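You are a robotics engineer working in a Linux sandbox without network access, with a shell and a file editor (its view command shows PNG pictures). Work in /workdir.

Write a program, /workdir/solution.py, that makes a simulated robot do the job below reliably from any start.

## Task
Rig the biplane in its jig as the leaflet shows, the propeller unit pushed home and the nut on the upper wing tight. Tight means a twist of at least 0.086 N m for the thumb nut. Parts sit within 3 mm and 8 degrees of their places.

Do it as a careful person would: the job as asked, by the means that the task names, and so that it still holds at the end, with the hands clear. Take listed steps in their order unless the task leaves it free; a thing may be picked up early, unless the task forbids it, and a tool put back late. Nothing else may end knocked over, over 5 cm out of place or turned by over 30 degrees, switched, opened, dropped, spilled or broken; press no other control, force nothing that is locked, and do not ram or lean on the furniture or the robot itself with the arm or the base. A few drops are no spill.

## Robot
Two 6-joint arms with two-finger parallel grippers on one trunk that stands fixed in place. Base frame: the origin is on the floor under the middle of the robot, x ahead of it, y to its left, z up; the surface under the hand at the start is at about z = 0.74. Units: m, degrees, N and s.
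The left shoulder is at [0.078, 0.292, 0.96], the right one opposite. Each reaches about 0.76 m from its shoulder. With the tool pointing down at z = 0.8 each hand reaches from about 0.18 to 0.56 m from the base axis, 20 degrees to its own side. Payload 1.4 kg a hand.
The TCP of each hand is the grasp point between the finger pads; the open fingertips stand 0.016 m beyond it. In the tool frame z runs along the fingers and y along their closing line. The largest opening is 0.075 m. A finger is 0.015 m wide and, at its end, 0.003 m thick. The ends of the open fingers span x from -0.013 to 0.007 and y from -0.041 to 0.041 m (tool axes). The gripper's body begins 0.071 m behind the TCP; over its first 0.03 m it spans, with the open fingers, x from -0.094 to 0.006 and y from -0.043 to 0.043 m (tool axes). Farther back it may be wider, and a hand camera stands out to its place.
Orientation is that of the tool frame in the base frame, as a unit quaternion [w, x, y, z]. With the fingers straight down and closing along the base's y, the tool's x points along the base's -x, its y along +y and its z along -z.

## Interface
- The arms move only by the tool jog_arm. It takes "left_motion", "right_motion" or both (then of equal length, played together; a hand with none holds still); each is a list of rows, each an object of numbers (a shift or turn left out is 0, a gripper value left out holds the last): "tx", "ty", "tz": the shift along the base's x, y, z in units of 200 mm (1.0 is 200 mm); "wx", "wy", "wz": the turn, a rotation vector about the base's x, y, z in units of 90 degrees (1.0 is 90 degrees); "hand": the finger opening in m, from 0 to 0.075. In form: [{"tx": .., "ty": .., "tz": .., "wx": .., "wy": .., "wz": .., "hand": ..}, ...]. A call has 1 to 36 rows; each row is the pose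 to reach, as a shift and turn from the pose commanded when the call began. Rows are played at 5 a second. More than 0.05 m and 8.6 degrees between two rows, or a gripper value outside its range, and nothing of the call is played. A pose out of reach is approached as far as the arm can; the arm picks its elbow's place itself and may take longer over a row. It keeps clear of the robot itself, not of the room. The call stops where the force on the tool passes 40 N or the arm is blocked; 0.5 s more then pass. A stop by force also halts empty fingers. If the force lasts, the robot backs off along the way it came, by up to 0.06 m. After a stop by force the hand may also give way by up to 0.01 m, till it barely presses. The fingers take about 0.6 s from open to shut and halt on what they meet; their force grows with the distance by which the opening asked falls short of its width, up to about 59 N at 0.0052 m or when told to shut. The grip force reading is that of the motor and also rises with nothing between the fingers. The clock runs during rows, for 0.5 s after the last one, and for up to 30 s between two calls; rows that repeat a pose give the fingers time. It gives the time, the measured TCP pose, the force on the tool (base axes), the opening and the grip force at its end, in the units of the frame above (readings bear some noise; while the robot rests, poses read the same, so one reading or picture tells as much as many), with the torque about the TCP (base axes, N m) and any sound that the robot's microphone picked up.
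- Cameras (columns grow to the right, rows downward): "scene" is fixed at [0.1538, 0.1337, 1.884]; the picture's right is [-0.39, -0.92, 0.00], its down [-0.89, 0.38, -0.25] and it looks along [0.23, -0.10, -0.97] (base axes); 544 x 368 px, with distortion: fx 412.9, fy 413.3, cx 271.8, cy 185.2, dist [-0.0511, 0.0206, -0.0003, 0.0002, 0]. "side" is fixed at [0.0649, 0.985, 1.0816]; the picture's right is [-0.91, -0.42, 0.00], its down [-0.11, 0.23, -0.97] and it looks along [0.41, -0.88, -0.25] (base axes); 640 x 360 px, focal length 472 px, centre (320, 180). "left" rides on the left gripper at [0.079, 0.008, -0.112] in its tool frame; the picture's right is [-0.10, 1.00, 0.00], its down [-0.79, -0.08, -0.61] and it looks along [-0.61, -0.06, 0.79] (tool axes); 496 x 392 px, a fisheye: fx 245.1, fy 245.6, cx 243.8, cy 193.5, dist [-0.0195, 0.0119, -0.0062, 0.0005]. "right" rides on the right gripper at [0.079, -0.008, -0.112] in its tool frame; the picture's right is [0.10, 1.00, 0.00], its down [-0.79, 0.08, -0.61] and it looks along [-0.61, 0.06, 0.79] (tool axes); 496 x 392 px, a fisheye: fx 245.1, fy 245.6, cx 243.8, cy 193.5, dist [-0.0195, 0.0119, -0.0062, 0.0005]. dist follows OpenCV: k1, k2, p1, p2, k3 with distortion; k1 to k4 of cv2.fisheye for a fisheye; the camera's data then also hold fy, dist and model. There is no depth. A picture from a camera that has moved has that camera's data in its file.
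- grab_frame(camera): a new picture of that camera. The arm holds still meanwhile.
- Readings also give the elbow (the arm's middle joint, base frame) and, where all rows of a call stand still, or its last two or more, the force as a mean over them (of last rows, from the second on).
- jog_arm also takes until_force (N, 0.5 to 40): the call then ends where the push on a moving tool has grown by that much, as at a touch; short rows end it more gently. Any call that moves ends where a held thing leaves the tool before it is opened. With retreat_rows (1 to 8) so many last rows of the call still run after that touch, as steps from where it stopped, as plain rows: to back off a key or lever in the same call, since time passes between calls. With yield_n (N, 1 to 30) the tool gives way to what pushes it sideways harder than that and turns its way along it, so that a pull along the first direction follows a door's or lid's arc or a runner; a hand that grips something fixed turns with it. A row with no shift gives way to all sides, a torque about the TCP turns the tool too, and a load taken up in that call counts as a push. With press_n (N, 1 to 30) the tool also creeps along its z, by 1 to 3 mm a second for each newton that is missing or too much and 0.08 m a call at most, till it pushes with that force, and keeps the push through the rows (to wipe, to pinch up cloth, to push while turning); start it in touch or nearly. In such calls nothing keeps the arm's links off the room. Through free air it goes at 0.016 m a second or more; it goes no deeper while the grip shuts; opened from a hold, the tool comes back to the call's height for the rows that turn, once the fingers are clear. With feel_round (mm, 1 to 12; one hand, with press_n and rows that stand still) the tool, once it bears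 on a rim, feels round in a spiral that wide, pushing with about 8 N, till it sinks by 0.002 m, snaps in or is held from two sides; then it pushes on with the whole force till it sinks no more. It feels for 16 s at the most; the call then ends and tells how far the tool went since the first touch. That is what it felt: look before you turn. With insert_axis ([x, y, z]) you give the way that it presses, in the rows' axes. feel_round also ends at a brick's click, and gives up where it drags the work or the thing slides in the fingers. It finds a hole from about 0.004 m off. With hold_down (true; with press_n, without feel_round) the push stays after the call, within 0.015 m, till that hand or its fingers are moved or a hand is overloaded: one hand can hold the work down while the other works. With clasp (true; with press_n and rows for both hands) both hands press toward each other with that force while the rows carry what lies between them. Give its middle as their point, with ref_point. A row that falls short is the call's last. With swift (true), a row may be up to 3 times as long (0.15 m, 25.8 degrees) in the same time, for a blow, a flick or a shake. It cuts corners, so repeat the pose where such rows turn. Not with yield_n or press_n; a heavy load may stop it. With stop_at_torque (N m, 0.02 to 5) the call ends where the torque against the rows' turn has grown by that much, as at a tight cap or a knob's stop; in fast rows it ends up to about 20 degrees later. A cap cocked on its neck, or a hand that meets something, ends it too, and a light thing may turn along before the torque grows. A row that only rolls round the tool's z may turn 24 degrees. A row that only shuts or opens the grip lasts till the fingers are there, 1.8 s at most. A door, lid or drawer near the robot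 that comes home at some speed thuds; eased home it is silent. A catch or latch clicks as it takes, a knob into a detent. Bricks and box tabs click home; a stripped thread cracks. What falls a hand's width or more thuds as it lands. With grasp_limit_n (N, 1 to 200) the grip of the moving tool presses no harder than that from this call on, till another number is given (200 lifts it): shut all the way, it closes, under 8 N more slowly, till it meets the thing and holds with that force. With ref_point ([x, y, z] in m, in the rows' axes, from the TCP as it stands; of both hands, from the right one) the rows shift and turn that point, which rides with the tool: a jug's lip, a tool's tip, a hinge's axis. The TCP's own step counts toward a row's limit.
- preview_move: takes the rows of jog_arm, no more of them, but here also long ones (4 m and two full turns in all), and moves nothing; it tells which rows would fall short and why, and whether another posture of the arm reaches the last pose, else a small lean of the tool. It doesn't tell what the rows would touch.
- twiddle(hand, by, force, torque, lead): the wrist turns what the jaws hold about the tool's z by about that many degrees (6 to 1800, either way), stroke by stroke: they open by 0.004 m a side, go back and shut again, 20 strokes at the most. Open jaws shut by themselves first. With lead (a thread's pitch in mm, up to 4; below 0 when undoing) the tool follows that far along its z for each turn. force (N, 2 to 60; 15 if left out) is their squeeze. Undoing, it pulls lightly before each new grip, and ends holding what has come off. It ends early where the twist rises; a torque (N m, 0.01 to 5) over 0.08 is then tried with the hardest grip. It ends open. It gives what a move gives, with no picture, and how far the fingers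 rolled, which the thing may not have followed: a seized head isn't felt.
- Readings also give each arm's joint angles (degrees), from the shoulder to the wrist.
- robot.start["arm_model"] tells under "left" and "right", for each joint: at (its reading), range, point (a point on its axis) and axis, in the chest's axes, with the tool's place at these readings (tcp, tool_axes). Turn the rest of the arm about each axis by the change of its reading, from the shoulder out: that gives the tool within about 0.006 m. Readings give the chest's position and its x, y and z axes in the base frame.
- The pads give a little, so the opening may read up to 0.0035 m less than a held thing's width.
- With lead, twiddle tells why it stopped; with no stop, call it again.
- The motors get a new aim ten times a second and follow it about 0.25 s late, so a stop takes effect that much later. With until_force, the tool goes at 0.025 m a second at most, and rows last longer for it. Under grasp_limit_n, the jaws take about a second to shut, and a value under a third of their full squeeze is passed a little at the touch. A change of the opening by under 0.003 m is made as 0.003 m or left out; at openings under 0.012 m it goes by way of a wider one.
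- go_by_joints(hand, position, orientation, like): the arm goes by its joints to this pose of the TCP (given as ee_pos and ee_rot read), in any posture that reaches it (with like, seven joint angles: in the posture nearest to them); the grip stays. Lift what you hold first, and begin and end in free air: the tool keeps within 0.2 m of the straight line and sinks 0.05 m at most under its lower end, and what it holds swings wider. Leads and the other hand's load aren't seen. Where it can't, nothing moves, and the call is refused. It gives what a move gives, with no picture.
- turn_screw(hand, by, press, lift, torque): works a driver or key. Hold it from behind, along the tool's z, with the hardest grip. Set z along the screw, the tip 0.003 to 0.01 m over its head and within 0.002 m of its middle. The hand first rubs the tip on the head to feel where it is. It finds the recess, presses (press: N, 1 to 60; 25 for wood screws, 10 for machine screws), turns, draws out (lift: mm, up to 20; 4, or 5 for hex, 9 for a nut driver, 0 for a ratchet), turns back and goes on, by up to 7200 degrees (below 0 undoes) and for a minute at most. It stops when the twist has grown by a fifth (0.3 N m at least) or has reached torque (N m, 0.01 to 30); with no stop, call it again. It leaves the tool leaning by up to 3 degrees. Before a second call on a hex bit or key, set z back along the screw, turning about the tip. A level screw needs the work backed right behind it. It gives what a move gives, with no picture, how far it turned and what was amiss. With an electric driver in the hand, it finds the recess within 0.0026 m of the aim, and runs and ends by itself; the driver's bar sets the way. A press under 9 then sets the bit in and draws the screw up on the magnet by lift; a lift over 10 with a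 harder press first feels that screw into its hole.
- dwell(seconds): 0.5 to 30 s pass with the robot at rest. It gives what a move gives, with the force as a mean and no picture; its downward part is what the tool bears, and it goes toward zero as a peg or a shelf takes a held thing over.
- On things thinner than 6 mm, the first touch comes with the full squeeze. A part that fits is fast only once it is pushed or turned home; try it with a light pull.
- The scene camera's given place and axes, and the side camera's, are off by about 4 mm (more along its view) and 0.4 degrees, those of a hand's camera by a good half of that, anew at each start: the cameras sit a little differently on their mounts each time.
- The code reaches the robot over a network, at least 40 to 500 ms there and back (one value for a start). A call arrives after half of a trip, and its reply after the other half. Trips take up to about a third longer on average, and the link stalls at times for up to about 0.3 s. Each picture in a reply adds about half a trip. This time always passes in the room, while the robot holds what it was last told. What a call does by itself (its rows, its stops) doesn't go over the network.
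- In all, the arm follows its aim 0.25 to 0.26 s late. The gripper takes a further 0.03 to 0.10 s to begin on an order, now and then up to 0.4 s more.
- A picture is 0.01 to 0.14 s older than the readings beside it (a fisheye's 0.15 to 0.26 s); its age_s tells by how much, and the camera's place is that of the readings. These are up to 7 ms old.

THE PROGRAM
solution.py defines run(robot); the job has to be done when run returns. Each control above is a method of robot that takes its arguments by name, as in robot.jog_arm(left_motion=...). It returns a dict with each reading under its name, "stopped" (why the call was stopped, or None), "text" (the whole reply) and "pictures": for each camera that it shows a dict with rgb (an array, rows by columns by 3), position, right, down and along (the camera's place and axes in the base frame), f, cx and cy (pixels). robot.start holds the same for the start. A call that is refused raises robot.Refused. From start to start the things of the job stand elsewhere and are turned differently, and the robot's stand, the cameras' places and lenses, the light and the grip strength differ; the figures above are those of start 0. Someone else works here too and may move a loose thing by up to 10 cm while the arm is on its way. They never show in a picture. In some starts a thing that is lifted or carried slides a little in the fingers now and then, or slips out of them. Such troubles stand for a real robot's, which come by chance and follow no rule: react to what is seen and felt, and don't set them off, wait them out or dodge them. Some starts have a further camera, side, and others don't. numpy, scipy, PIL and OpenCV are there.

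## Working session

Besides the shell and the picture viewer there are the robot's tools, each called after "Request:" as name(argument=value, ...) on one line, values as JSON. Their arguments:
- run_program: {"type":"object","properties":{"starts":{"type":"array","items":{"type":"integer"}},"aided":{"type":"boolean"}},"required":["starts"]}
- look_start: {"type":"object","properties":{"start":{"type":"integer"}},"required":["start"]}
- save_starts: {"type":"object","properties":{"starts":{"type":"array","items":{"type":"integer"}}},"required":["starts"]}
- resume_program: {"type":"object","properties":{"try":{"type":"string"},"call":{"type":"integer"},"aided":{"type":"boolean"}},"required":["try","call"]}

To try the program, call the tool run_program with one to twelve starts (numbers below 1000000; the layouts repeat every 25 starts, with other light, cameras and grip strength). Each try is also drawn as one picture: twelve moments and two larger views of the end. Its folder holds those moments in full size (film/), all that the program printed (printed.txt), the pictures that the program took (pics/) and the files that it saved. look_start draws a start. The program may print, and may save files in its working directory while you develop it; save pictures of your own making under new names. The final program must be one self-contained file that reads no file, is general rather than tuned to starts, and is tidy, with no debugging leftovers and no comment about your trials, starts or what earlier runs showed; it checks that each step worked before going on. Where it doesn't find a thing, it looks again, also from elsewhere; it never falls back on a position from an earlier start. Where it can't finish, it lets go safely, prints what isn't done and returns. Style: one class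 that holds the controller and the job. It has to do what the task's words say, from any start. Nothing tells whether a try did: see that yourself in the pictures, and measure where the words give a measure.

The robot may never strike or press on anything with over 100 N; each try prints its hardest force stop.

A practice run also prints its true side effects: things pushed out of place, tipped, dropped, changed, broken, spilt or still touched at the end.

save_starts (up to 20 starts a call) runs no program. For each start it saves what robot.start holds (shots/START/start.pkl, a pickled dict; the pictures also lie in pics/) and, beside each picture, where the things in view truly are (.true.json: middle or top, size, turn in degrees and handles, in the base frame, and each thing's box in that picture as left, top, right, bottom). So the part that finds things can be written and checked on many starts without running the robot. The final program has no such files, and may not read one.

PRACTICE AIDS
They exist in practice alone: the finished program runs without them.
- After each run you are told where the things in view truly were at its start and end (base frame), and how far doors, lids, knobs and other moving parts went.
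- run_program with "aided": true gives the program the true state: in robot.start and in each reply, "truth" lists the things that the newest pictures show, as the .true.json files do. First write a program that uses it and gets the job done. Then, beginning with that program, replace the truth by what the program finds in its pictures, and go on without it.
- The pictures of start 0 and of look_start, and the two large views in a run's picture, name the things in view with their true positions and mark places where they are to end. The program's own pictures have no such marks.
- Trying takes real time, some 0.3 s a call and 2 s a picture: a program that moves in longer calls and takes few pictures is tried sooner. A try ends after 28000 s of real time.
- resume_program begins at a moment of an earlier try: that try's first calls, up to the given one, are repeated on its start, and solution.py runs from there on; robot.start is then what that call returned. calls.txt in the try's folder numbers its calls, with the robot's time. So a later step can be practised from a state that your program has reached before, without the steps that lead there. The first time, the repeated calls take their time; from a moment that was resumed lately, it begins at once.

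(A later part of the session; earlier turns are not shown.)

```bash
cd /workdir; sed -n 330,640p src/g_hold.py
```

```text
        """Opens the jaws and draws back from the part, which may settle by so much, and away from any blades."""
        arm = self.arms[hand]
        name, arm.load = arm.load, None
        self.put(name, self.where(name), sigmas)
        self.withdraw(hand, arm.grip.open, self.where(name)[:3, 0] * 0.012 * (name == "propeller"))

    def put_down(self, hand):
        """Stands the part in a hand on the spot that was planned for it.  Gives whether it could get there."""
        name, place = self.arms[hand].load, self.where("jig") @ self.arms[hand].grip.end
        if not self.allows(hand, place) or not self.travel(hand, self.reach(hand, pose(0.025 * Z) @ self.tool_for(hand, place))):
            return False
        self.look(hand)
        self.settle(hand, self.tool_for(hand, pose(0.5 * MM * Z) @ place), 1.5 * MM)
        self.let_go(hand, six(2, 2 + PARTS[name].slack / 3))
        self.look(hand)
        self.unsure.add(name)
        return True

    def allows(self, hand, places, margin=0):
        """Whether a hand, as it now holds its part, can bring it to one pose or to each of many and let go there."""
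        arm, tools = self.arms[hand], self.tool_for(hand, places).reshape(-1, 4, 4)
        good = joint_room(self.reach(hand, pose(0.02 * Z) @ tools)) > 0
        good[good] = self.fits(hand, self.reach(hand, tools[good]), self.terrain(), margin - 1 * MM, arm.width + 0.008, False, margin - 1 * MM)
        return good

    def set_aside(self, hand):
        """Lays the part in a hand on a free spot, as nearly level as its grip allows."""
        n, name = 3000, self.arms[hand].load
        shape, terrain = self.shapes[name], self.terrain()
        self.clear(hand)
        for up in sorted(PARTS[name].ups, key=lambda up: -self.where(name)[2, :3] @ up):
            spots = self.spots(name, terrain, up)
            if not len(spots):
                continue
            spots, tilts = self.rng.choice(spots, n), unit(self.rng.normal(size=(n, 3)) * (X + Y)) * np.linspace(0, 1.15, n)[:, None]**2
            places = shifted(spots @ pose(shape.middle), np.c_[0 * tilts, tilts]) @ pose(-shape.middle)
            places[:, 2, 3] += apply(spots, shape.corners)[..., 2].min(1) - apply(places, shape.corners)[..., 2].min(1)
            for place in places[self.allows(hand, places, 2.5 * MM)][:4]:
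                self.arms[hand].grip.end = inverse(self.where("jig")) @ place
                if self.put_down(hand):
                    return
        raise RuntimeError(f"there is no room to put the {name} down")

    # ---- pushing

    def levers(self, hand, point, way):
        """How far a point that rides with a hand goes some way with each joint."""
        return way @ (lever(point) @ screws(self.frames(hand)))[:3]

    def relax(self, hand):
        self.send(hand, [self.arms[hand].q + self.arms[hand].bias])

    def swing(self, hand, point, drop, force):
        """Lowers a point by the shoulder alone till it has sunk so far or is met with a force."""
        arm = self.arms[hand]
        start, levers, lead = arm.q, self.levers(hand, point, -Z), arm.band[1]
        while levers @ (arm.q - start) < drop and start[1] + lead - arm.q[1] < arm.band[1] + 0.8 * DEG + force * levers[1] / STIFFNESS[1]:
            if not self.send(hand, [start + arm.bias + np.eye(6)[1] * (lead + step * DEG) for step in (0.1, 0.2, 0.3, 0.3)]):
                break
            lead += 0.3 * DEG
            log("  swing lead %.2f" % (lead / DEG), (arm.q - start) / DEG, "sunk %.2f" % (levers @ (arm.q - start) / MM))

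    def push(self, hand, point, force, shake=0):
        """Pushes at a point with a force, while the turret and the wrist tremble if asked to, and keeps pushing."""
        arm, levers = self.arms[hand], self.levers(hand, point, unit(force))
        goal = arm.q + arm.bias + norm(force) * levers / STIFFNESS + np.eye(6)[1] * arm.band * -unit(force)[2]
        beats = np.sign(np.sin(np.outer(np.arange(24) + 0.5, [np.pi, 0, 0, np.pi / 2, np.pi, np.pi / 3])))
        trembles = shake * beats * PULSE * np.minimum(np.linspace(0.8, 2.5, 24), 1.3)[:, None]
        self.send(hand, list(np.linspace(arm.command, goal, 5)[1:]) + list(goal + trembles)[:24 * (shake > 0)] + [goal])

    def stops(self, name):
        """Poses of shut fingers, in the frame of what bears a seat, that keep the plane from tipping under a push there:
        just over a side that would rise or just under an edge that would sink."""
        n, seat = 40000, SEATS[name]
        pivot, patches = seat.seesaw[0], self.rng.choice(seat.seesaw[1:].reshape(-1, 2, 3), n)
        spots, outward = self.rng.uniform(patches.min(1), patches.max(1)), unit((seat.at - pivot) * (X + Y))
        ratios = (seat.at - pivot) @ outward / ((pivot - spots) @ outward)
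        under, (headings, rolls), share = ratios < 0, self.rng.uniform(-np.pi, np.pi, (2, n)), self.rng.random(n)
        leans = np.where(under, 60 + 22 * share, 78 * np.sqrt(share)) * DEG
        rolls = np.where(under, 0.15 * rolls + 0.85 * np.sign(rolls) * np.pi / 2, rolls)
        tools = turned(Z, headings) @ turned(Y, np.pi - leans) @ turned(Z, rolls)
        tips = apply(tools, FINGERTIP)
        tools[:, :3, 3] = spots - np.where(under[:, None], tips.mean(1), tips[np.arange(n), tips[..., 2].argmin(1)]) + 1.3 * MM * Z
        backs = apply(tools[under], FINGER_BACKS)
        covered = touches(self.shapes[seat.on], backs * (X + Y) + 1 * MM * Z, 0)
        tools[under, 2, 3] -= np.where(covered, backs[..., 2], -1).max(1) + 1.6 * MM
        away = np.where(under[:, None], -unit(tools[:, :3, 2] * (X + Y)), Z)
        return Bag(tool=tools, spot=spots, ratio=np.abs(ratios), away=away, room=np.where(under, 0.019, 0.003))

    def guard(self, hand, name):
        """Keeps the plane from tipping when a part is pushed in, with the hand's camera on the seat.  Gives the shift that ends this."""
        stops, on, other, terrain = self.stops(name), SEATS[name].on, OTHER[hand], self.terrain()

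        def tools(k, lifts):
            return self.where(on) @ pose(lifts[k, None] * stops.away[k]) @ stops.tool[k]

        q, near, far = (self.reach(hand, tools(slice(None), lifts)) for lifts in (0 * stops.room, stops.room, stops.room + 0.012))
        k = np.flatnonzero(np.minimum(joint_room(q), joint_room(far)) > 5 * DEG)
        k = k[self.fits(hand, near[k], terrain, 5 * MM, 0, floor=2 * MM)]
        candidates = k[self.fits(hand, q[k], self.terrain(*PLANE), 5 * MM, 0)]
        for gap in (0.018, 0.012, 0.007):
            k = candidates
            for postures, other_q in ((q, None), (far, None), (q, self.reach(other, self.aim(other, 0)))):
                k = k[self.apart(hand, postures[k], gap, other_q, 0)]
            if len(k) > 8:
                break
        twists = screws(self.frames(hand, q[k]))
        levers = twists[:, 2] + np.cross(twists[:, 3:].swapaxes(1, 2), apply(self.where(on), stops.spot[k])[:, None])[..., 2]
        gives = stops.ratio[k] * (1.3 * MM + 2.5 * stops.ratio[k] * (levers**2 / STIFFNESS).sum(1))
        firm = np.argsort(gives * self.rng.uniform(1, 2.5, len(k)))[:40]
        costs = self.doubts_from(hand, q[k[firm]], self.mouth(name), [name], on) + 0.15 * gives[firm]
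        log("guard", len(k), gap, np.sort(costs)[:3] / MM, gives[firm][np.argsort(costs)][:3] / MM)
        best = next((i for i in k[firm][np.argsort(costs)][:4] if self.travel(hand, far[i], 0)), None)
        if best is None:
            return None
        for lifts, tolerance in ((stops.room + 0.005, 2.5 * MM), (0 * stops.room, 1.2 * MM)):
            self.look(hand)
            self.settle(hand, tools(best, lifts), tolerance)
        log("guarding at", stops.spot[best] / MM, "way", stops.tool[best, :3, 2], mmdeg(difference(self.where(hand + " tool"), tools(best, lifts))))
        return self.where(on)[:3, :3] @ stops.away[best] * (stops.room[best] + 0.012)

    def press(self, name, spot, force):
        """Pushes a part home at a spot of it, with the tips or the back of shut fingers.  Gives whether they could get there."""
        n, terrain, way = 9000, self.terrain(), SEATS[name].way
        faces, leans = self.rng.integers(len(FINGER_FACES), size=n), np.c_[self.rng.uniform(-1, 1, (n, 2)), np.zeros(n)]
        touches, limits = np.array([upright(normal) @ pose(np.multiply(place, -MM)) for place, normal, _ in FINGER_FACES]), np.array([face[2] for face in FINGER_FACES])
        tools = (pose(spot) @ inverse(upright(way)) @ pose(turn=leans * limits[faces, None] * DEG)
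                 @ turned(Z, self.rng.uniform(-np.pi, np.pi, n)) @ touches[faces])
        for hand in (hand for hand in self.nearer(self.middle(name)) if not self.arms[hand].load):
            q, near, far = (self.reach(hand, self.where(name) @ pose(-back * way) @ tools) for back in (0, 0.007, 0.018))
            k = np.flatnonzero(np.minimum(joint_room(q), joint_room(far)) > 6 * DEG)
            k = k[self.fits(hand, near[k], terrain, 2 * MM, 0) & self.fits(hand, far[k], terrain, 7 * MM, 0)]
            k = k[np.argsort(norm(leans[k]) + 1.5 * (faces[k] > 0))][:4]
            best = next((i for i in k if self.clear(hand) and self.travel(hand, far[i], 0)), None)
            if best is None:
                continue
            log("press", hand, faces[best], leans[best], q[best] / DEG)
            for back in (0.012, 0.003):
                self.look(hand)
                self.settle(hand, self.where(name) @ pose(-back * way) @ tools[best], 0.4 * MM + 0.15 * back)
            self.slide(hand, self.seat_of(name) @ pose(1 * MM * way) @ tools[best])
            point, heading = apply(self.where(name), spot), self.seat_of(name)[:3, :3] @ unit(way - 0.1 * Z)
            self.push(hand, point, min(force, 0.03 / (self.levers(hand, point, heading)**2 / STIFFNESS).sum()) * heading)
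            self.relax(hand)
            self.slide(hand, self.seat_of(name) @ pose(-0.018 * way) @ tools[best])
            self.put(name, self.seat_of(name), six(1.5, 2))
            return True
        return False

    def lift(self, hand, shift=0.025 * Z):
        self.slide(hand, pose(shift) @ self.where(hand + " tool"))

    def way_out(self, name):
        """The shifts that get a part clear: out of its seat if it is in there, else upward.
        A fuselage that has ridden up goes back over its seat first, or its wheels would lift the wing."""
        seat, axes = SEATS[name], self.seat_of(name)[:3, :3]
        aside = self.gaps(name).mean(0) + self.height(name) * seat.way
        if norm(aside) > (16 if name == "fuselage" else 6) * MM or abs(self.height(name)) > seat.depth + 1 * MM:
            return [0.025 * Z]
        return [1.5 * MM * Z - axes @ aside] * int(name == "fuselage" and norm(aside) > 2 * MM) + [-axes @ seat.way * (seat.depth - self.height(name) + 0.012)]

    # ---- fitting

    def aim(self, hand, lift):
        """The pose of the tool that has the part which it holds so far before its seat, as that was while at rest."""
        arm = self.arms[hand]
        return self.tool_for(hand, self.where("jig") @ arm.grip.seat @ pose(-lift * SEATS[arm.load].way) @ arm.grip.end)

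    def note_seat(self, hand):
        self.arms[hand].grip.seat = inverse(self.where("jig")) @ self.seat_of(self.arms[hand].load)

    def mouth(self, name):
        seat = SEATS[name]
        return apply(self.seat_of(name), seat.keys.mean(0) - seat.depth * seat.way)

    def gaps(self, name):
        """How far each of a part's key points is from its place, in the seat's axes."""
        return apply(inverse(self.seat_of(name)) @ self.where(name), SEATS[name].keys) - SEATS[name].keys

    def height(self, name):
        return -self.gaps(name).mean(0) @ SEATS[name].way

    def is_within(self, name, height, aside=2 * MM):
        """Whether a part is in line with its seat and at most so far short of it."""
        gaps, way = self.gaps(name), SEATS[name].way
        return norm(np.cross(gaps, way)).max() < aside and -2 * MM < self.height(name) < height

    def is_home(self, name, slack=1 * MM):
        """Whether a part is as far in its seat as it goes when let go, give or take a slack."""
        seat, tilt = SEATS[name], norm(self.seat_of(name)[:3, 2] - self.where(name)[:3, 2])
        if name == "nut":
            return norm(self.gaps(name)[0, :2]) < 1 * MM + slack and self.height(name) < seat.rest + slack and tilt < 12 * DEG
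        if name == "propeller":
            return self.is_within(name, seat.gate, 2 * MM + slack) and tilt < 12 * DEG
        return self.is_within(name, seat.rest + slack) and (-self.gaps(name) @ seat.way).max() < seat.rest + 1.4 * slack and tilt < 6.5 * DEG

    def is_level(self, slack=1 * MM):
        """Whether the plane rests in its jig."""
        return all(self.is_home(name, slack) for name in itertools.takewhile(self.fitted.__contains__, PLANE))

    def look_twice(self, hand):
        return [self.look(hand), self.look(OTHER[hand])]

    def entry(self, hand):
        """How the tool moves about the origin when the part in it goes one unit toward its seat by the fewest joints."""
        name, twists = self.arms[hand].load, screws(self.frames(hand))
        way, moves = self.seat_of(name)[:3, :3] @ SEATS[name].way, lever(self.mouth(name)) @ twists
        if SEATS[name].way[2]:
            return twists[:, 1] / (way @ moves[:3, 1])
        return twists[:, [0, 3]] @ np.linalg.solve(moves[:2, [0, 3]], way[:2])

    def line_up(self, hand, tolerance):
        """Nudges a part, under both cameras, to where its entry leads into its seat's mouth."""
        name = self.arms[hand].load
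        seat = SEATS[name]
        for attempt in range(24):
            shots = self.look_twice(hand)
            if not self.is_level() or self.belie(shots, name) or self.belie(shots, seat.on) or self.doubt(name, seat.on) > 3 * MM:
                self.show(name, "ABORT level %d belied %d %d" % (self.is_level(), self.belie(shots, name), self.belie(shots, seat.on)))
                return False
            self.note_seat(hand)
            way, keys = self.seat_of(name)[:3, :3] @ seat.way, apply(self.where(name), seat.keys)
            moves, entry, tool = np.array([lever(key)[:3] for key in keys]), self.entry(hand), self.where(hand + " tool")
            aside = np.vstack((np.eye(3) - np.outer(way, way)) @ moves) / np.sqrt(len(keys))
            weights = np.vstack([aside, 0.012 * np.eye(6)[3:]]) @ (np.eye(6) - np.outer(entry, way @ moves.mean(0)))
            goal, hover = self.aim(hand, seat.depth), self.height(name) - seat.depth
            self.show(name, "miss %.2f" % (norm(weights @ lever(-tool[:3, 3]) @ difference(goal, tool)) / MM))
            askew = norm(difference(goal, tool)[3:]) > (2.2 + attempt / 6) * DEG
            if seat.way[2] and 7.5 * MM < hover < 17 * MM and not askew:
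                before = self.arms[hand].q
                self.swing(hand, self.mouth(name), hover - 6.5 * MM, 0)
                self.relax(hand)
                self.learn_creep(hand, (self.arms[hand].q - before) * np.eye(6)[2])
            elif askew or not 1 * MM < hover < 7.5 * MM:
                self.slide(hand, shifted(goal, lever(goal[:3, 3]) @ entry * -MM * (10 if seat.way[2] and hover > 5 * MM else 4.5)))
            elif self.correct(hand, goal, weights, tolerance * (1 + attempt / 12), (0, 2, 3, 4, 5)):
                return True
        return False

    def watch(self, hand, name):
        """Brings a hand's camera to where it sees a part meet its seat."""
        return any(self.view(hand, self.mouth(name), [name], reference=SEATS[name].on, distances=(far, far + 0.1)) for far in (0.12, 0.22, 0.32))

    def edge_on(self, hand, height):
        """Nudges the part in a hand along its entry till it is only so far short of its seat."""
        name = self.arms[hand].load
        weights = np.diag([1, 1, 0, 0, 0, 0]) @ lever(self.mouth(name))
        for _ in range(int((self.height(name) - height) / (1.5 * MM)) + 2):
            if self.height(name) > height:
                self.correct(hand, self.aim(hand, max(self.height(name) - 2 * MM, height - 0.5 * MM)), weights, 0, (0, 3))
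                self.show(name, "edging")

    def work_in(self, hand, force):
        """Shakes the part in a hand while pushing it toward its seat."""
        name = self.arms[hand].load
        self.push(hand, apply(self.where(name), SEATS[name].keys.mean(0)), force * self.seat_of(name)[:3, :3] @ SEATS[name].way, 1)
        self.relax(hand)
        self.look_twice(hand)
        self.show(name, "shaken")

    def move_in(self, hand, goal):
        self.slide(hand, goal)
        self.look_twice(hand)
        self.show(self.arms[hand].load, "lowered")

    def ease(self, hand, slack):
        """Lets the plane come back if the part in a hand has tipped it by more than a slack.  Gives whether it is level."""
        if not self.is_level(slack):
            self.move_in(hand, self.aim(hand, max(self.height(self.arms[hand].load), 0)))
        return self.is_level(slack)

    def insert(self, hand):
        """Takes the part in a hand into its seat.  Gives whether it is in far enough to be let go."""
        name = self.arms[hand].load
        seat = SEATS[name]
        inside = seat.depth - 2 * MM
        for attempt in range(6):
            if attempt:
                self.slide(hand, self.aim(hand, seat.depth + 0.007))
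            if not self.line_up(hand, seat.play):
                continue
            if seat.way[2]:
                self.swing(hand, self.mouth(name), self.height(name) - inside + 0.5 * MM, 1)
            else:
                self.edge_on(hand, inside - 1.5 * MM)
            self.relax(hand)
            self.look_twice(hand)
            self.show(name, "swung")
            if seat.way[2] and not self.is_within(name, inside):
                self.work_in(hand, 1.5)
            if self.is_within(name, inside):
                break
        else:
            return False
        self.checkpoint("entered " + name)
        for force in (0, 2, 0, 3, 0, 3, 0) if seat.way[2] else (0, 0):
            if self.is_within(name, seat.rest) or not self.ease(hand, 3.5 * MM):
                break
            if force:
                self.work_in(hand, force)
            elif self.is_level():
                self.move_in(hand, self.aim(hand, seat.short - 0.7 * MM))
        self.ease(hand, 1 * MM)
        return self.is_within(name, seat.gate, 3 * MM)
```

```bash
cd /workdir; cat src/h_job.py; cat src/f_move.py
```

```text
    # ---- taking stock

    def lay_out(self, origin):
        """Expects the fixtures and the parts in their holders as they belong round a jig at this pose."""
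        for name, (_, place, shift, turn) in FIXTURES.items():
            self.put(name, origin @ pose(np.array(place) * MM), six((shift, shift, 0.1), (0.02, 0.02, turn)))
        for name, part in PARTS.items():
            if part.holder:
                self.put(name, self.where(part.holder) @ pose(np.array(part.home) * MM), six((5, 5, 0.3), (1, 1, 2)))

    def find_bench(self):
        """Finds the bench and its fixtures in the scene camera's picture."""
        shot, cell = self.shoot("scene"), 0.004
        floor = np.stack(np.meshgrid(np.arange(0, 1.1, cell), np.arange(-1, 1, cell), [TABLE], indexing="ij"), -1)[:, :, 0]
        pixels = project(shot.lens, apply(inverse(self.where("scene")), floor)).astype(np.float32)
        above = chroma(tone(cv2.remap(shot.image, pixels, None, cv2.INTER_LINEAR, borderMode=cv2.BORDER_REPLICATE))).astype(np.float32)
        patch = np.stack(np.meshgrid(np.arange(-0.2, 0.2, cell), np.arange(-0.52, 0.54, cell), [0], indexing="ij"), -1)[:, :, 0]
        results = []
        for turn in np.arange(-20, 21, 2) * DEG:
            self.lay_out(turned(Z, turn))
            hit = cast(self.bodies()[0][:len(self.present)], pose((0, 0, 6)), unit(patch.reshape(-1, 3) - 6 * Z))
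            colours = np.where(np.isnan(hit.colour), PAINTS["birch"], hit.colour).reshape(patch.shape)
            _, merit, _, (j, i) = cv2.minMaxLoc(cv2.matchTemplate(above, chroma(tone(colours)).astype(np.float32), cv2.TM_CCOEFF_NORMED))
            results.append((merit, turn, floor[i, j] - patch[0, 0]))
        _, turn, place = max(results, key=lambda result: result[0])
        self.lay_out(pose(place, turn * Z))
        self.balance(shot)
        self.forget("leaflet")
        for name in sorted(self.present, key=lambda name: name != "bench"):
            self.fit(shot, [name], 0.3)
        self.balance(shot)
        self.find_leaflet(shot)
        gauge = self.slopes("jig")[[0, 1, 5]]
        gain = self.covariance @ gauge.T @ np.linalg.inv(gauge @ self.covariance @ gauge.T)
        self.covariance = self.covariance - 0.9999 * gain @ gauge @ self.covariance
        return shot

    def find_leaflet(self, shot):
        """Finds the leaflet, which stands somewhere behind the jig, by the bench that it hides."""
        self.forget("leaflet")
        hit = self.render(shot, 3)
        usable = (hit.body == self.present.index("bench")) & ~hit.vague
        green = hit.seen @ [-0.5, 1, -0.5]
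        hidden = np.clip((np.percentile(green[usable], 65) - green) / 0.1 - 1, -1, 1) * usable
        places = self.where("jig") @ pose(self.rng.uniform((0.19, -0.2, 0), (0.3, 0.2, 0), (3000, 3)), self.rng.normal(size=(3000, 1)) * 3 * DEG * Z)
        outlines = project(shot.lens, apply(inverse(self.where("scene")) @ places, self.shapes["leaflet"].corners)) / 3
        merits = []
        for corners in outlines:
            covered = cv2.fillConvexPoly(np.zeros(hit.grid, np.float32), cv2.convexHull(np.int32(16 * corners)), 1, shift=4)
            merits.append(covered.ravel() @ hidden)
        self.put("leaflet", places[np.argmax(merits)], six((6, 6, 0.1), (0.3, 0.3, 2)))
        self.fit(shot, ["leaflet"])

    def take_stock(self):
        """Finds all things and learns the arms' errors from a few views of the fixtures."""
        for hand in HANDS:
            self.resume(hand, PARKED * [np.sign(self.arms[hand].base[1, 3]), 1, 1, 1, 1, 1])
        shot = self.find_bench()
        for name, part in PARTS.items():
            if not part.holder:
                self.search(shot, name)
                self.unsure.add(name)
        for hand in HANDS:
            self.find_fingers(self.look(hand))
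        for hand, fixtures in (("left", ("jig", "rack", "jig", "rack")), ("right", ("jig", "tray", "stand", "tray"))):
            for name, far in zip(fixtures, (0.32, 0.28, 0.24, 0.22)):
                if self.view(hand, self.middle(name), [name, hand + " tool"], distances=(far, far + 0.06)):
                    self.look(hand)
            self.park(hand)
        self.surveyed = True

    # ---- the job

    def nearer(self, point):
        """The hands, the one first whose shoulder is nearer to a point."""
        return sorted(HANDS, key=lambda hand: norm(self.arms[hand].base[:3, 3] - point))

    def inspect(self, name):
        """Has a close look at where a part is believed to be.  Gives whether it is there."""
        for attempt in range(3):
            target = self.middle(name)
            hand = next((hand for hand in self.nearer(target) if self.clear(hand) and self.view(hand, target, [name], distances=(0.15, 0.28))), None)
            if hand is None:
                return self.sees(self.look("scene"), name)
            shot = self.look(hand)
            if not self.sees(shot, name) or name in self.unsure and name not in self.fitted and not attempt:
                if not self.search(shot, name, target):
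                    return False
                if (self.fit(shot, [name], 0.4) or 0) < 0.4 or norm(self.middle(name) - target) > 0.03:
                    continue
            if self.doubt(name) < 1.5 * MM:
                return True
        return self.sees(self.look(hand), name)

    def find(self, name):
        """Makes sure where a loose part lies, looking all over the bench if need be."""
        if name in self.present and self.inspect(name):
            return
        self.forget(name)
        self.unsure.add(name)
        for hand in HANDS:
            self.park(hand)
        if self.search(self.look("scene"), name) and self.inspect(name):
            return
        for y, x in itertools.product((0, -0.2, 0.2, -0.38, 0.38), (-0.06, 0.16)):
            self.forget(name)
            target = apply(self.where("jig"), (x, y, 0))
            hand = self.nearer(target)[0]
            if self.clear(hand) and self.view(hand, target, [hand + " tool"], distances=(0.25, 0.35)):
                if self.search(self.look(hand), name) and self.inspect(name):
                    return
        raise RuntimeError(f"the {name} wasn't found")

    def move(self, name, carry):
        """Takes a part and, if it is bound for a spot, puts it there."""
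        hand = HANDS[carry.hand]
        if self.take(name, carry) and carry.goal == "spot" and not self.put_down(hand):
            self.set_aside(hand)

    def fetch(self, name):
        """Gets a part into a hand with a grip that suits its seat, by way of other places or grips if need be.  Gives the hand."""
        for _ in range(10):
            hand = self.holder(name)
            if hand and self.arms[hand].grip.tries:
                return hand
            if not hand:
                self.find(name)
            carry = self.plan(name)
            if carry:
                self.move(name, carry)
            elif hand and PARTS[name].holder and self.allows(hand, self.seat_of(name) @ self.arms[hand].grip.end):
                return hand
            elif any(self.held()):
                self.set_aside(max(HANDS, key=lambda hand: (bool(self.arms[hand].load), self.arms[hand].load != name)))
            else:
                break
        raise RuntimeError(f"the {name} couldn't be gripped")

    def fit_in(self, hand):
        """Takes the part in a hand into its seat, with the other hand's help, and lets go."""
        arm, other = self.arms[hand], OTHER[hand]
        name, seat = arm.load, SEATS[arm.load]
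        tries, arm.grip.tries = arm.grip.tries, 0
        self.note_seat(hand)
        if not (self.allows(hand, self.seat_of(name) @ arm.grip.end) and self.clear(hand)
                and self.travel(hand, self.reach(hand, self.aim(hand, seat.depth + 0.012)))):
            raise RuntimeError(f"there is no way to the seat of the {name}")
        arm.grip.tries = max(tries - 1, 0)
        self.look(hand)
        self.watch(other, name)
        if not any([self.sees(shot, name) for shot in self.look_twice(hand)]):
            raise RuntimeError(f"the {name} can't be made out in the hand")
        retreat = self.guard(other, name) if len(seat.seesaw) and not self.arms[other].load else None
        if retreat is not None and self.doubt(name, seat.on) > 2 * MM:
            self.lift(other, retreat)
            self.watch(other, name)
            retreat = None
        self.checkpoint("ready " + name)
        if self.insert(hand):
            self.checkpoint("inserted " + name)
            self.let_go(hand, six(1, 1.5))
        else:
            self.slide(hand, self.aim(hand, seat.depth + 0.015))
        if retreat is not None:
            self.lift(other, retreat)
        if arm.load:
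            raise RuntimeError(f"the {name} didn't go in")

    def mount(self, name):
        """Fits a part and checks that it is home."""
        hand = self.fetch(name)
        self.fit_in(hand)
        self.fitted.append(name)
        if not self.confirm(name, self.look_twice(hand)):
            raise RuntimeError(f"the {name} isn't home")
        self.unsure.discard(name)
        if name == "propeller":
            self.push_home()
        if not self.is_level(1.5 * MM):
            raise RuntimeError("the plane doesn't rest in its jig")
        self.checkpoint("fitted " + name)

    def confirm(self, name, shots):
        """Whether some pictures or a closer look show a fitted part at home.  If not, it counts as loose again."""
        self.show(name, "confirm " + name)
        home = any(self.sees(shot, name) for shot in shots) and self.is_home(name) or self.inspect(name) and self.is_home(name, 1.5 * MM)
        if home:
            self.put(name, self.where(name), six(0.2, 0.3), SEATS[name].on)
        else:
            self.show(name, "DISPLACED " + name)
            self.fitted.remove(name)
            self.put(name, self.where(name), six(1, 1.5))
        return home

    def push_home(self):
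        """Presses on the propeller's spinner till the cowling is at the nose."""
        for _ in range(3):
            if self.press("propeller", SPINNER, 15) and self.inspect("propeller") and self.is_within("propeller", 1.3 * MM):
                return
            self.show("propeller", "pressed")
        if not self.is_within("propeller", 2 * MM):
            raise RuntimeError("the propeller isn't pushed home")

    def make_room(self):
        """Looks up the parts whose places are in doubt, and moves those that would be in the way later on, or out of reach."""
        for name in [name for name in PARTS if name in self.unsure and name not in self.fitted + self.held()]:
            for _ in range(4):
                self.find(name)
                carry = None if PARTS[name].holder else self.plan(name, early=True)
                if carry is None or carry.goal != "spot":
                    break
                self.move(name, carry)
            self.unsure.discard(name)

    def review(self):
        """Checks those fitted parts that could still be put right.  Gives whether all are home."""
        for hand in HANDS:
            if not self.park(hand):
                self.lift(hand)
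        shots = [self.look(hand) for hand in HANDS if self.clear(hand) and self.view(hand, self.mouth("pylon"), self.fitted, distances=(0.22, 0.32))]
        count = len(self.fitted)
        for name in reversed(PARTS):
            if name in self.fitted and LOCKS.get(name) not in self.fitted and not (self.tight and name == "nut"):
                self.confirm(name, shots)
        return len(self.fitted) == count

    def carry_on(self, upset):
        """Does what is left of the job, after a check of the plane if something has gone wrong."""
        if not self.surveyed:
            self.take_stock()
            self.checkpoint("stock")
        if upset and self.fitted:
            self.review()
        for hand, arm in self.arms.items():
            if arm.load and not arm.grip.tries and not PARTS[arm.load].holder:
                self.set_aside(hand)
        for name in PARTS:
            if name not in self.fitted:
                self.make_room()
                self.mount(name)
        if not self.tight:
            self.tighten()
            self.checkpoint("tight")
        if not self.review():
            raise RuntimeError("a part has left its place")
        if not self.is_within("propeller", 1.3 * MM):
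            self.push_home()

    def work(self):
        """Does the job, going on after mishaps, and leaves the hands empty and clear."""
        troubles = []
        while len(troubles) < 14 and not (troubles and troubles.count(troubles[-1]) > 4):
            try:
                self.carry_on(bool(troubles))
                break
            except (RuntimeError, ValueError, self.robot.Refused) as trouble:
                log("TROUBLE", trouble if isinstance(trouble, RuntimeError) else traceback.format_exc())
                self.checkpoint("trouble")
                troubles.append(str(trouble))
        else:
            print("Not done:", ", ".join([f"{name} not fitted" for name in PARTS if name not in self.fitted] + ["nut not tight"] * (not self.tight) + troubles[-1:]))
        for hand in HANDS:
            self.put_away(hand)

    def put_away(self, hand):
        """Empties a hand and takes it clear of the work."""
        with contextlib.suppress(RuntimeError, ValueError, self.robot.Refused):
            if self.arms[hand].load:
                self.set_aside(hand)
        with contextlib.suppress(RuntimeError, ValueError, self.robot.Refused):
            if self.arms[hand].load:
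                over = apply(self.where("jig"), (-0.06, 0.18 * np.sign(self.arms[hand].base[1, 3]), 0.15)) - self.middle(self.arms[hand].load)
                self.travel(hand, self.reach(hand, pose(over) @ self.where(hand + " tool")))
                self.slide(hand, pose((2 * MM - self.clearance(self.arms[hand].load)) * Z) @ self.where(hand + " tool"))
                self.let_go(hand, six(3, 7))
        with contextlib.suppress(RuntimeError, ValueError, self.robot.Refused):
            if not self.park(hand):
                self.lift(hand)
                self.park(hand)


def run(robot):
    Rigger(robot).work()
    # ---- moving

    def terrain(self, *without, extra=()):
        """The height map of the room, the fixtures and the parts that lie still."""
        bodies = [(build(room()), pose())]
        if "bench" in self.present:
            (x0, y0, _), (x1, _, _) = self.shapes["bench"].corners.min(0) / MM, self.shapes["bench"].corners.max(0) / MM
            beyond = [box(x1 + 20, x1 + 300, -900, 900, 0, 900, "grey"), box(x0 - 100, x1, y0 - 600, y0 - 25, 0, 30, "grey"),
                      box(x1 - 190, x1, y0 - 600, y0 - 50, 0, 300, "grey")]
            bodies.append((build(beyond), self.where("bench")))
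        bodies += [(self.shapes[name], self.where(name)) for name in self.present if name not in self.riders(*without, *filter(None, self.held()))]
        return height_map(bodies + list(extra))

    def skins(self, hand, frames, width, load=True):
        """The skin points of an arm at many postures, piece by piece, the coarsest first, with their spacing."""
        for piece in sorted(self.pieces, key=lambda piece: -piece.shape.spacing):
            yield piece, frames[..., piece.link, :, :] @ pose(np.multiply.outer(piece.jaw * width / 2, Y))
        name = self.arms[hand].load
        if name and load:
            yield Bag(link=6, jaw=0, shape=self.shapes[name]), frames[..., 6, :, :] @ inverse(self.where(hand + " tool")) @ self.where(name)

    def fits(self, hand, q, terrain, margin, width=None, load=True, floor=None):
        """Which postures keep a margin from the terrain to the sides and, unless given a floor margin, below."""
        width = self.arms[hand].width if width is None else width
        good = joint_room(q) > 0
        index = np.flatnonzero(good)
        frames, alive = self.frames(hand, q[index]), np.ones(len(index), bool)
        for piece, places in self.skins(hand, frames, np.broadcast_to(width, len(q))[index], load):
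            if piece.link > 1 and alive.any():
                spacing, points = piece.shape.spacing, apply(places[alive], piece.shape.skin)
                below = (margin if floor is None else floor) + 0.25 * max(spacing - 5 * MM, 0)
                alive[alive] = (points[..., 2] - height_at(terrain, points, margin + 0.45 * spacing)).min(1) > below
        good[index] = alive
        return good

    def apart(self, hand, q, gap=0.025, other_q=None, width=None):
        """Which postures keep a gap from the other arm; a wider one from its links, as the controller wants it."""
        other, good = OTHER[hand], np.ones(len(q), bool)
        skins = list(self.skins(other, self.frames(other, other_q), np.array(self.arms[other].width)))
        trees = [cKDTree(np.vstack([apply(place, piece.shape.skin) for piece, place in skins if (piece.link < 6) == limbs])) for limbs in (0, 1)]
        for piece, places in self.skins(hand, self.frames(hand, q), np.full(len(q), self.arms[hand].width if width is None else width)):
            for limbs, tree in enumerate(trees):
                shape, need = piece.shape, gap + 0.3 * piece.shape.spacing + min(1.7 * gap, 0.035) * (limbs != (piece.link < 6))
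                close = np.flatnonzero(good & (tree.query(apply(places, shape.middle))[0] < shape.radius + need))
                if len(close):
                    points = apply(places[close], shape.skin[::max(1, int((0.012 / shape.spacing)**2))])
                    good[close] = tree.query(points, distance_upper_bound=need)[0].min(1) >= need
        return good

    def send(self, hand, targets, opening=None, **options):
        """Plays commanded joint angles as rows.  Gives whether all were played."""
        arm, tools = self.arms[hand], []
        arm.opening = arm.opening if opening is None else opening
        for target in np.clip(targets, JOINT_LOW - 2.5 * DEG, JOINT_HIGH + 2.5 * DEG):
            ends = links(arm.base, np.array([tools[-1] if tools else arm.command, target]))[:, 6]
            step = difference(*ends)
            count = int(max(norm(step[:3]) / 0.046, norm(step[3:]) / (8 * DEG))) + 1
            tools += list(np.linspace(tools[-1] if tools else arm.command, target, count + 1)[1:])
        for first in range(0, len(tools), 36):
            batch = np.array(tools[first:first + 36])
            origin, rows = links(arm.base, arm.command)[6], []
            for tool in links(arm.base, batch)[:, 6]:
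                row = difference(tool, origin) / six(200, 90)
                rows.append(dict(zip(("tx", "ty", "tz", "wx", "wy", "wz"), map(float, row)), hand=float(arm.opening)))
            reply = self.robot.jog_arm(**{hand + "_motion": rows}, **options)
            self.note(reply)
            arm.command = batch[-1]
            halted = reply["stopped"] or "out of reach" in reply["text"]
            if halted:
                self.resume(hand, arm.q)
            self.check_loads()
            if halted:
                return False
        return True

    def check_loads(self):
        """Notices when jaws have lost their part, and expects that to lie below them."""
        for arm in self.arms.values():
            if arm.load and arm.width < 0.6 * arm.grip.width:
                name, place = arm.load, pose(-self.clearance(arm.load) * Z) @ self.where(arm.load)
                arm.load = None
                self.put(name, place, six(3, 7))
                self.unsure.add(name)
                raise RuntimeError(f"the {name} slipped out of the fingers")

    def clearance(self, name):
        """How far a part in a hand is above what lies below it."""
        points = apply(self.where(name), self.shapes[name].skin)
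        return max((points[:, 2] - np.maximum(height_at(self.terrain(), points), TABLE)).min(), 0)

    def resume(self, hand, q):
        """Goes to a posture by an absolute order, so that the commanded pose is known again."""
        arm = self.arms[hand]
        tool = links(arm.base, q)[6]
        like = np.insert(q / DEG * JOINT_SIGNS[hand] + [0, 0, 90, 0, 90, 0], 2, 0)
        turn = np.roll(Rotation.from_matrix(tool[:3, :3]).as_quat(), 1)
        try:
            self.note(self.robot.go_by_joints(hand=hand, position=tool[:3, 3].tolist(), orientation=turn.tolist(), like=like.tolist()))
            arm.command = q
        except self.robot.Refused:
            arm.command = arm.q

    def glide(self, hand, path, pace=1.0, learn=True):
        """Goes through postures, leading each joint by its friction, and comes to rest without a push left."""
        arm = self.arms[hand]
        path = np.vstack([arm.q, path])
        tools = links(arm.base, path)[:, 6]
        lengths = [max(norm(step[:3]) / 0.036, norm(step[3:]) / (6 * DEG), np.abs(b - a).max() / (6 * DEG))
                   for step, a, b in zip(map(difference, tools[1:], tools[:-1]), path[:-1], path[1:])]
        marks = np.r_[0, np.cumsum(lengths) + 1e-9 * np.arange(1, len(path))]
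        count = int(1.35 * marks[-1] / pace) + 2
        times = np.linspace(0, 1, count + 1)
        times = marks[-1] * (times - 0.3 * np.sin(2 * np.pi * times) / np.pi)
        goals = np.stack([np.interp(times, marks, joint) for joint in path.T], 1)
        ahead = np.clip(np.diff(goals, axis=0) / np.diff(times)[:, None] * min(marks[-1], 1) / (0.3 * DEG), -1, 1)
        bias, band = self.friction(hand, goals[1:])
        rows = goals[1:] + bias + ahead * band
        done = self.send(hand, list(rows) + [rows[-1]] * 2 + [path[-1] + bias[-1]])
        if done and learn:
            self.learn_friction(hand, path[-1], ahead[-1] * (np.abs(path[-1] - path[-2]) > 1 * DEG))
        return done

    def learn_friction(self, hand, goal, ways):
        """Corrects the leads by how far the joints that ran these ways fell short of a goal."""
        arm = self.arms[hand]
        short = np.clip(goal - arm.q, -1 * DEG, 1 * DEG) * (np.abs(ways) > 0.99)
        arm.friction = np.clip(arm.friction + 0.12 * np.array([short, short * ways]), *FRICTION_RANGE)

    def learn_creep(self, hand, creep):
        """Shifts the middles of the dead bands against the creep of joints that were to stay still."""
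        arm = self.arms[hand]
        arm.friction[0] -= 0.7 * np.clip(creep - np.clip(creep, -0.15 * DEG, 0.15 * DEG), -0.5 * DEG, 0.5 * DEG)
        arm.friction = np.clip(arm.friction, *FRICTION_RANGE)
        arm.bias, arm.band = self.friction(hand, arm.q)

    def route_is_free(self, hand, path, terrain, margin, care):
        """Whether a path of postures is free, with a margin that narrows toward its two ends, the more with less care."""
        q = np.vstack([np.linspace(a, b, int(np.abs(b - a).max() / (1.2 * DEG)) + 2) for a, b in zip(path[:-1], path[1:])])
        tools = self.frames(hand, q)[:, 6]
        ends = np.min([norm(tools[:, :3, 3] - end[:3, 3]) + 0.05 * norm(rotvec(tools @ inverse(end))) for end in tools[[0, -1]]], 0)
        zones = np.digitize(ends, (0.008 / care, 0.022, 0.036, 0.052))
        margins = {4: (margin, 0.02), 3: (0.008, 0.016), 2: (0.005, 0.012), 1: (0.002, 0.012 * care)}
        return (all(self.fits(hand, q[zones == zone], terrain, side * care).all() for zone, (side, _) in margins.items())
                and all(self.apart(hand, q[zones == zone][::2], gap * care).all() for zone, (_, gap) in margins.items()))

    def set_jaws(self, hand, opening):
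        """Opens or shuts empty jaws, after drawing back to where they have room.  Gives whether that could be done."""
        arm, tool, terrain = self.arms[hand], self.where(hand + " tool"), self.terrain()
        if abs(opening - arm.opening) < 1 * MM:
            return True
        widths = np.linspace(arm.width, opening, 8)
        for up, back in ((0, 0), (0.02, 0.01), (0, 0.04), (0.05, 0.02), (0.03, 0.08), (0.1, 0.03)):
            q = np.tile(self.reach(hand, pose(up * Z) @ tool @ pose(-back * Z)), (8, 1))
            if self.fits(hand, q, terrain, 6 * MM, widths).all() and self.apart(hand, q, 0.012, width=widths).all():
                if up + back == 0 or self.travel(hand, q[0]):
                    return self.send(hand, [arm.command] * 3, opening)
        return self.park(hand) and self.send(hand, [arm.command] * 3, opening)

    def travel(self, hand, goal, opening=None):
        """Goes to a posture by a free way, with the jaws set first if an opening is given.  Gives whether it got there."""
        if opening is not None and not self.set_jaws(hand, opening):
            return False
        terrain = self.terrain()
        start, margin = self.arms[hand].q, 0.012 + min(2 * self.doubt(hand + " tool"), 0.03)
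        back, home = np.array([0, -1, 0.2, 0.8, 0, 0]), PARKED * [np.sign(self.arms[hand].base[1, 3]), 1, 1, 1, 1, 1]
        for care, attempt in itertools.product((1, 0.5), range(70)):
            vias = []
            if attempt:
                wild = min(attempt / 30, 1.5) * (attempt > 4)
                for end in (start, goal):
                    via = end + back * DEG * (5 * attempt if attempt <= 4 else self.rng.uniform(4, 30)) + self.rng.normal(size=6) * 8 * DEG * wild
                    vias.append(np.clip(via, JOINT_LOW + 0.02, JOINT_HIGH - 0.02))
                if attempt > 20 and attempt % 2:
                    vias.insert(1, np.r_[np.mean(vias, 0)[0], home[1:4], np.mean(vias, 0)[4:]] + self.rng.normal(size=6) * 8 * DEG)
            if self.route_is_free(hand, [start] + vias + [goal], terrain, margin, care):
                return self.glide(hand, vias + [goal])
        return False

    def park(self, hand):
        home = PARKED * [np.sign(self.arms[hand].base[1, 3]), 1, 1, 1, 1, 1]
        return norm(self.arms[hand].q - home) < 0.1 or self.travel(hand, home)

    def clear(self, hand):
        """Gets the other arm out of a hand's way, if need be after this one."""
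        return self.park(OTHER[hand]) or self.park(hand) and self.park(OTHER[hand])

    def viewpoints(self, hand, target, names, reference="jig", distances=(0.13, 0.22)):
        """Free postures for a hand's camera to look at a point, those first that would tell most about some things."""
        unknown = [] if "fuselage" in self.present else [(build([box(-150, 330, -460, 300, 0, 100, "grey")]), self.where("bench"))]
        n, arm, terrain = 2500, self.arms[hand], self.terrain(extra=unknown)
        offset = target - arm.base[:3, 3]
        turns = (turned(Z, np.arctan2(offset[1], offset[0])) @ turned(Y, self.rng.uniform(10, 120, n) * DEG)
                 @ turned(Z, self.rng.uniform(-70, 70, n) * DEG) @ turned(X, self.rng.uniform(-115, 115, n) * DEG) @ FLANGE)
        rays = unit(np.c_[self.rng.uniform(-0.45, 0.45, n), self.rng.uniform(-0.65, -0.15, n), np.ones(n)])
        local = apply(self.nodes[hand].anchor, rays * self.rng.uniform(*distances, n)[:, None])
        turns[:, :3, 3] = target - (turns[:, :3, :3] @ local[..., None])[..., 0]
        q = self.reach(hand, turns)
        q = q[joint_room(q) > 4 * DEG][:900]
        q = q[self.fits(hand, q, terrain, 0.014 + min(2 * self.doubt(hand + " tool"), 0.03))][:150]
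        q = q[self.apart(hand, q, 0.04)][:30]
        return q[np.argsort(self.doubts_from(hand, q, target, names, reference) * (1 + 0.04 * norm(q - arm.q)))]

    def doubts_from(self, hand, postures, target, names, reference):
        """The doubt about some things near a point that would be left after a look from each posture."""
        nearby = [name for name in self.present if name in names + [reference]
                  or name not in ("bench", "leaflet") and norm(self.middle(name) - target) < 0.2]
        arm, doubts = self.arms[hand], []
        here, state, covariance = arm.q, self.state, self.covariance
        for posture in postures:
            self.state, self.covariance, arm.q = state.copy(), covariance.copy(), here
            self.assume(hand, posture)
            learnt = self.forecast(hand, nearby)
            doubts.append(sum(self.doubt(name, reference, learnt) for name in names))
        self.state, self.covariance, arm.q = state, covariance, here
        return np.array(doubts)

    def forecast(self, camera, names):
        """The covariance that a picture of these things would leave."""
        edges = self.edges_of(camera, names, 10)
        if not len(edges.depth):
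            return self.covariance
        rows = self.edge_rows(camera, edges)[2]
        weighted = rows.T * np.minimum(edges.contrast / 0.5, 1)**2 / self.edge_noise(camera, edges)
        return np.linalg.solve(np.eye(len(self.state)) + self.covariance @ weighted @ rows, self.covariance)

    def view(self, hand, target, names, **options):
        """Brings a hand's camera to a good place for a look at a point.  Gives whether it got there."""
        if self.arms[hand].load is None:
            self.set_jaws(hand, OPEN)
        return any(self.travel(hand, q) for q in self.viewpoints(hand, target, names, **options)[:4])
```

```bash
cd /workdir; cat tools/ed.py; cat /tmp/n3.py; cat tools/lg.sh; nproc; free -g | head -2
```

```text
def sub(f,a,b,n=1):
    f='/workdir/src/'+f if '/' not in f else f
    s=open(f).read(); assert s.count(a)>=1,(f,a); assert n==0 or s.count(a)==1,('many',f,a); open(f,'w').write(s.replace(a,b))
def cut(f,a,b,new):
    """replace from the start of a up to (not including) b"""
    f='/workdir/src/'+f if '/' not in f else f
    s=open(f).read(); i=s.index(a); j=len(s) if b is None else s.index(b,i+1); open(f,'w').write(s[:i]+new+s[j:])
import sys; sys.path.insert(0,'/workdir/lib')
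from dbg import *
import core
cases=pickle.load(open('/tmp/cases.pkl','rb')); name=sys.argv[1]
cs=[c for c in cases if c[2]==name and c[3]>20]+[c for c in cases if c[2]==name and c[3]<20][::3]
bad=0
for run,call,_,tilt in cs:
    r,shot=load(run,call)
    if shot.camera=='scene' or name not in r.present: continue
    out=[]
    def g(*a,**k):
        c=Rigger.try_pose(r,*a,**k); out.append(c); return c
    r.try_pose=g; t=time.time()
    ok=r.search(shot,name,r.middle(name)); cls=lambda p:round(np.degrees(np.arccos(np.clip(p[2,2],-1,1)))/90)%(2 if name=='pylon' else 3)
    m=[max([c.merit for c in out if cls(c.place)==k]+[0]) for k in range(3)]; tr=round(tilt/90)%(2 if name=='pylon' else 3)
    ratio=m[tr]/max(max(m[k] for k in range(3) if k!=tr),1e-9)
    if ratio<1.6 or not ok: print(run[4:],call,'true',tr,ok,np.round(m),'%.1fs'%(time.time()-t))
print(name,len(cs),'cases')
#!/bin/bash
# lg.sh run [from] [to] : log without looks and nudges
f=$(ls -d /workdir/runs/$1* | head -1)/log.txt
awk -v a=${2:-0} -v b=${3:-999999} '{ if (match($0,/^\[[0-9]+\]/)) n=substr($0,2,RLENGTH-2)+0; if (n>=a && n<=b) print }' $f | grep -v -e "${V:-look \|nudge\|swing lead}" | cut -c1-${W:-180}
2
               total        used        free      shared  buff/cache   available
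Mem:               3           0           2           0           0           3
```

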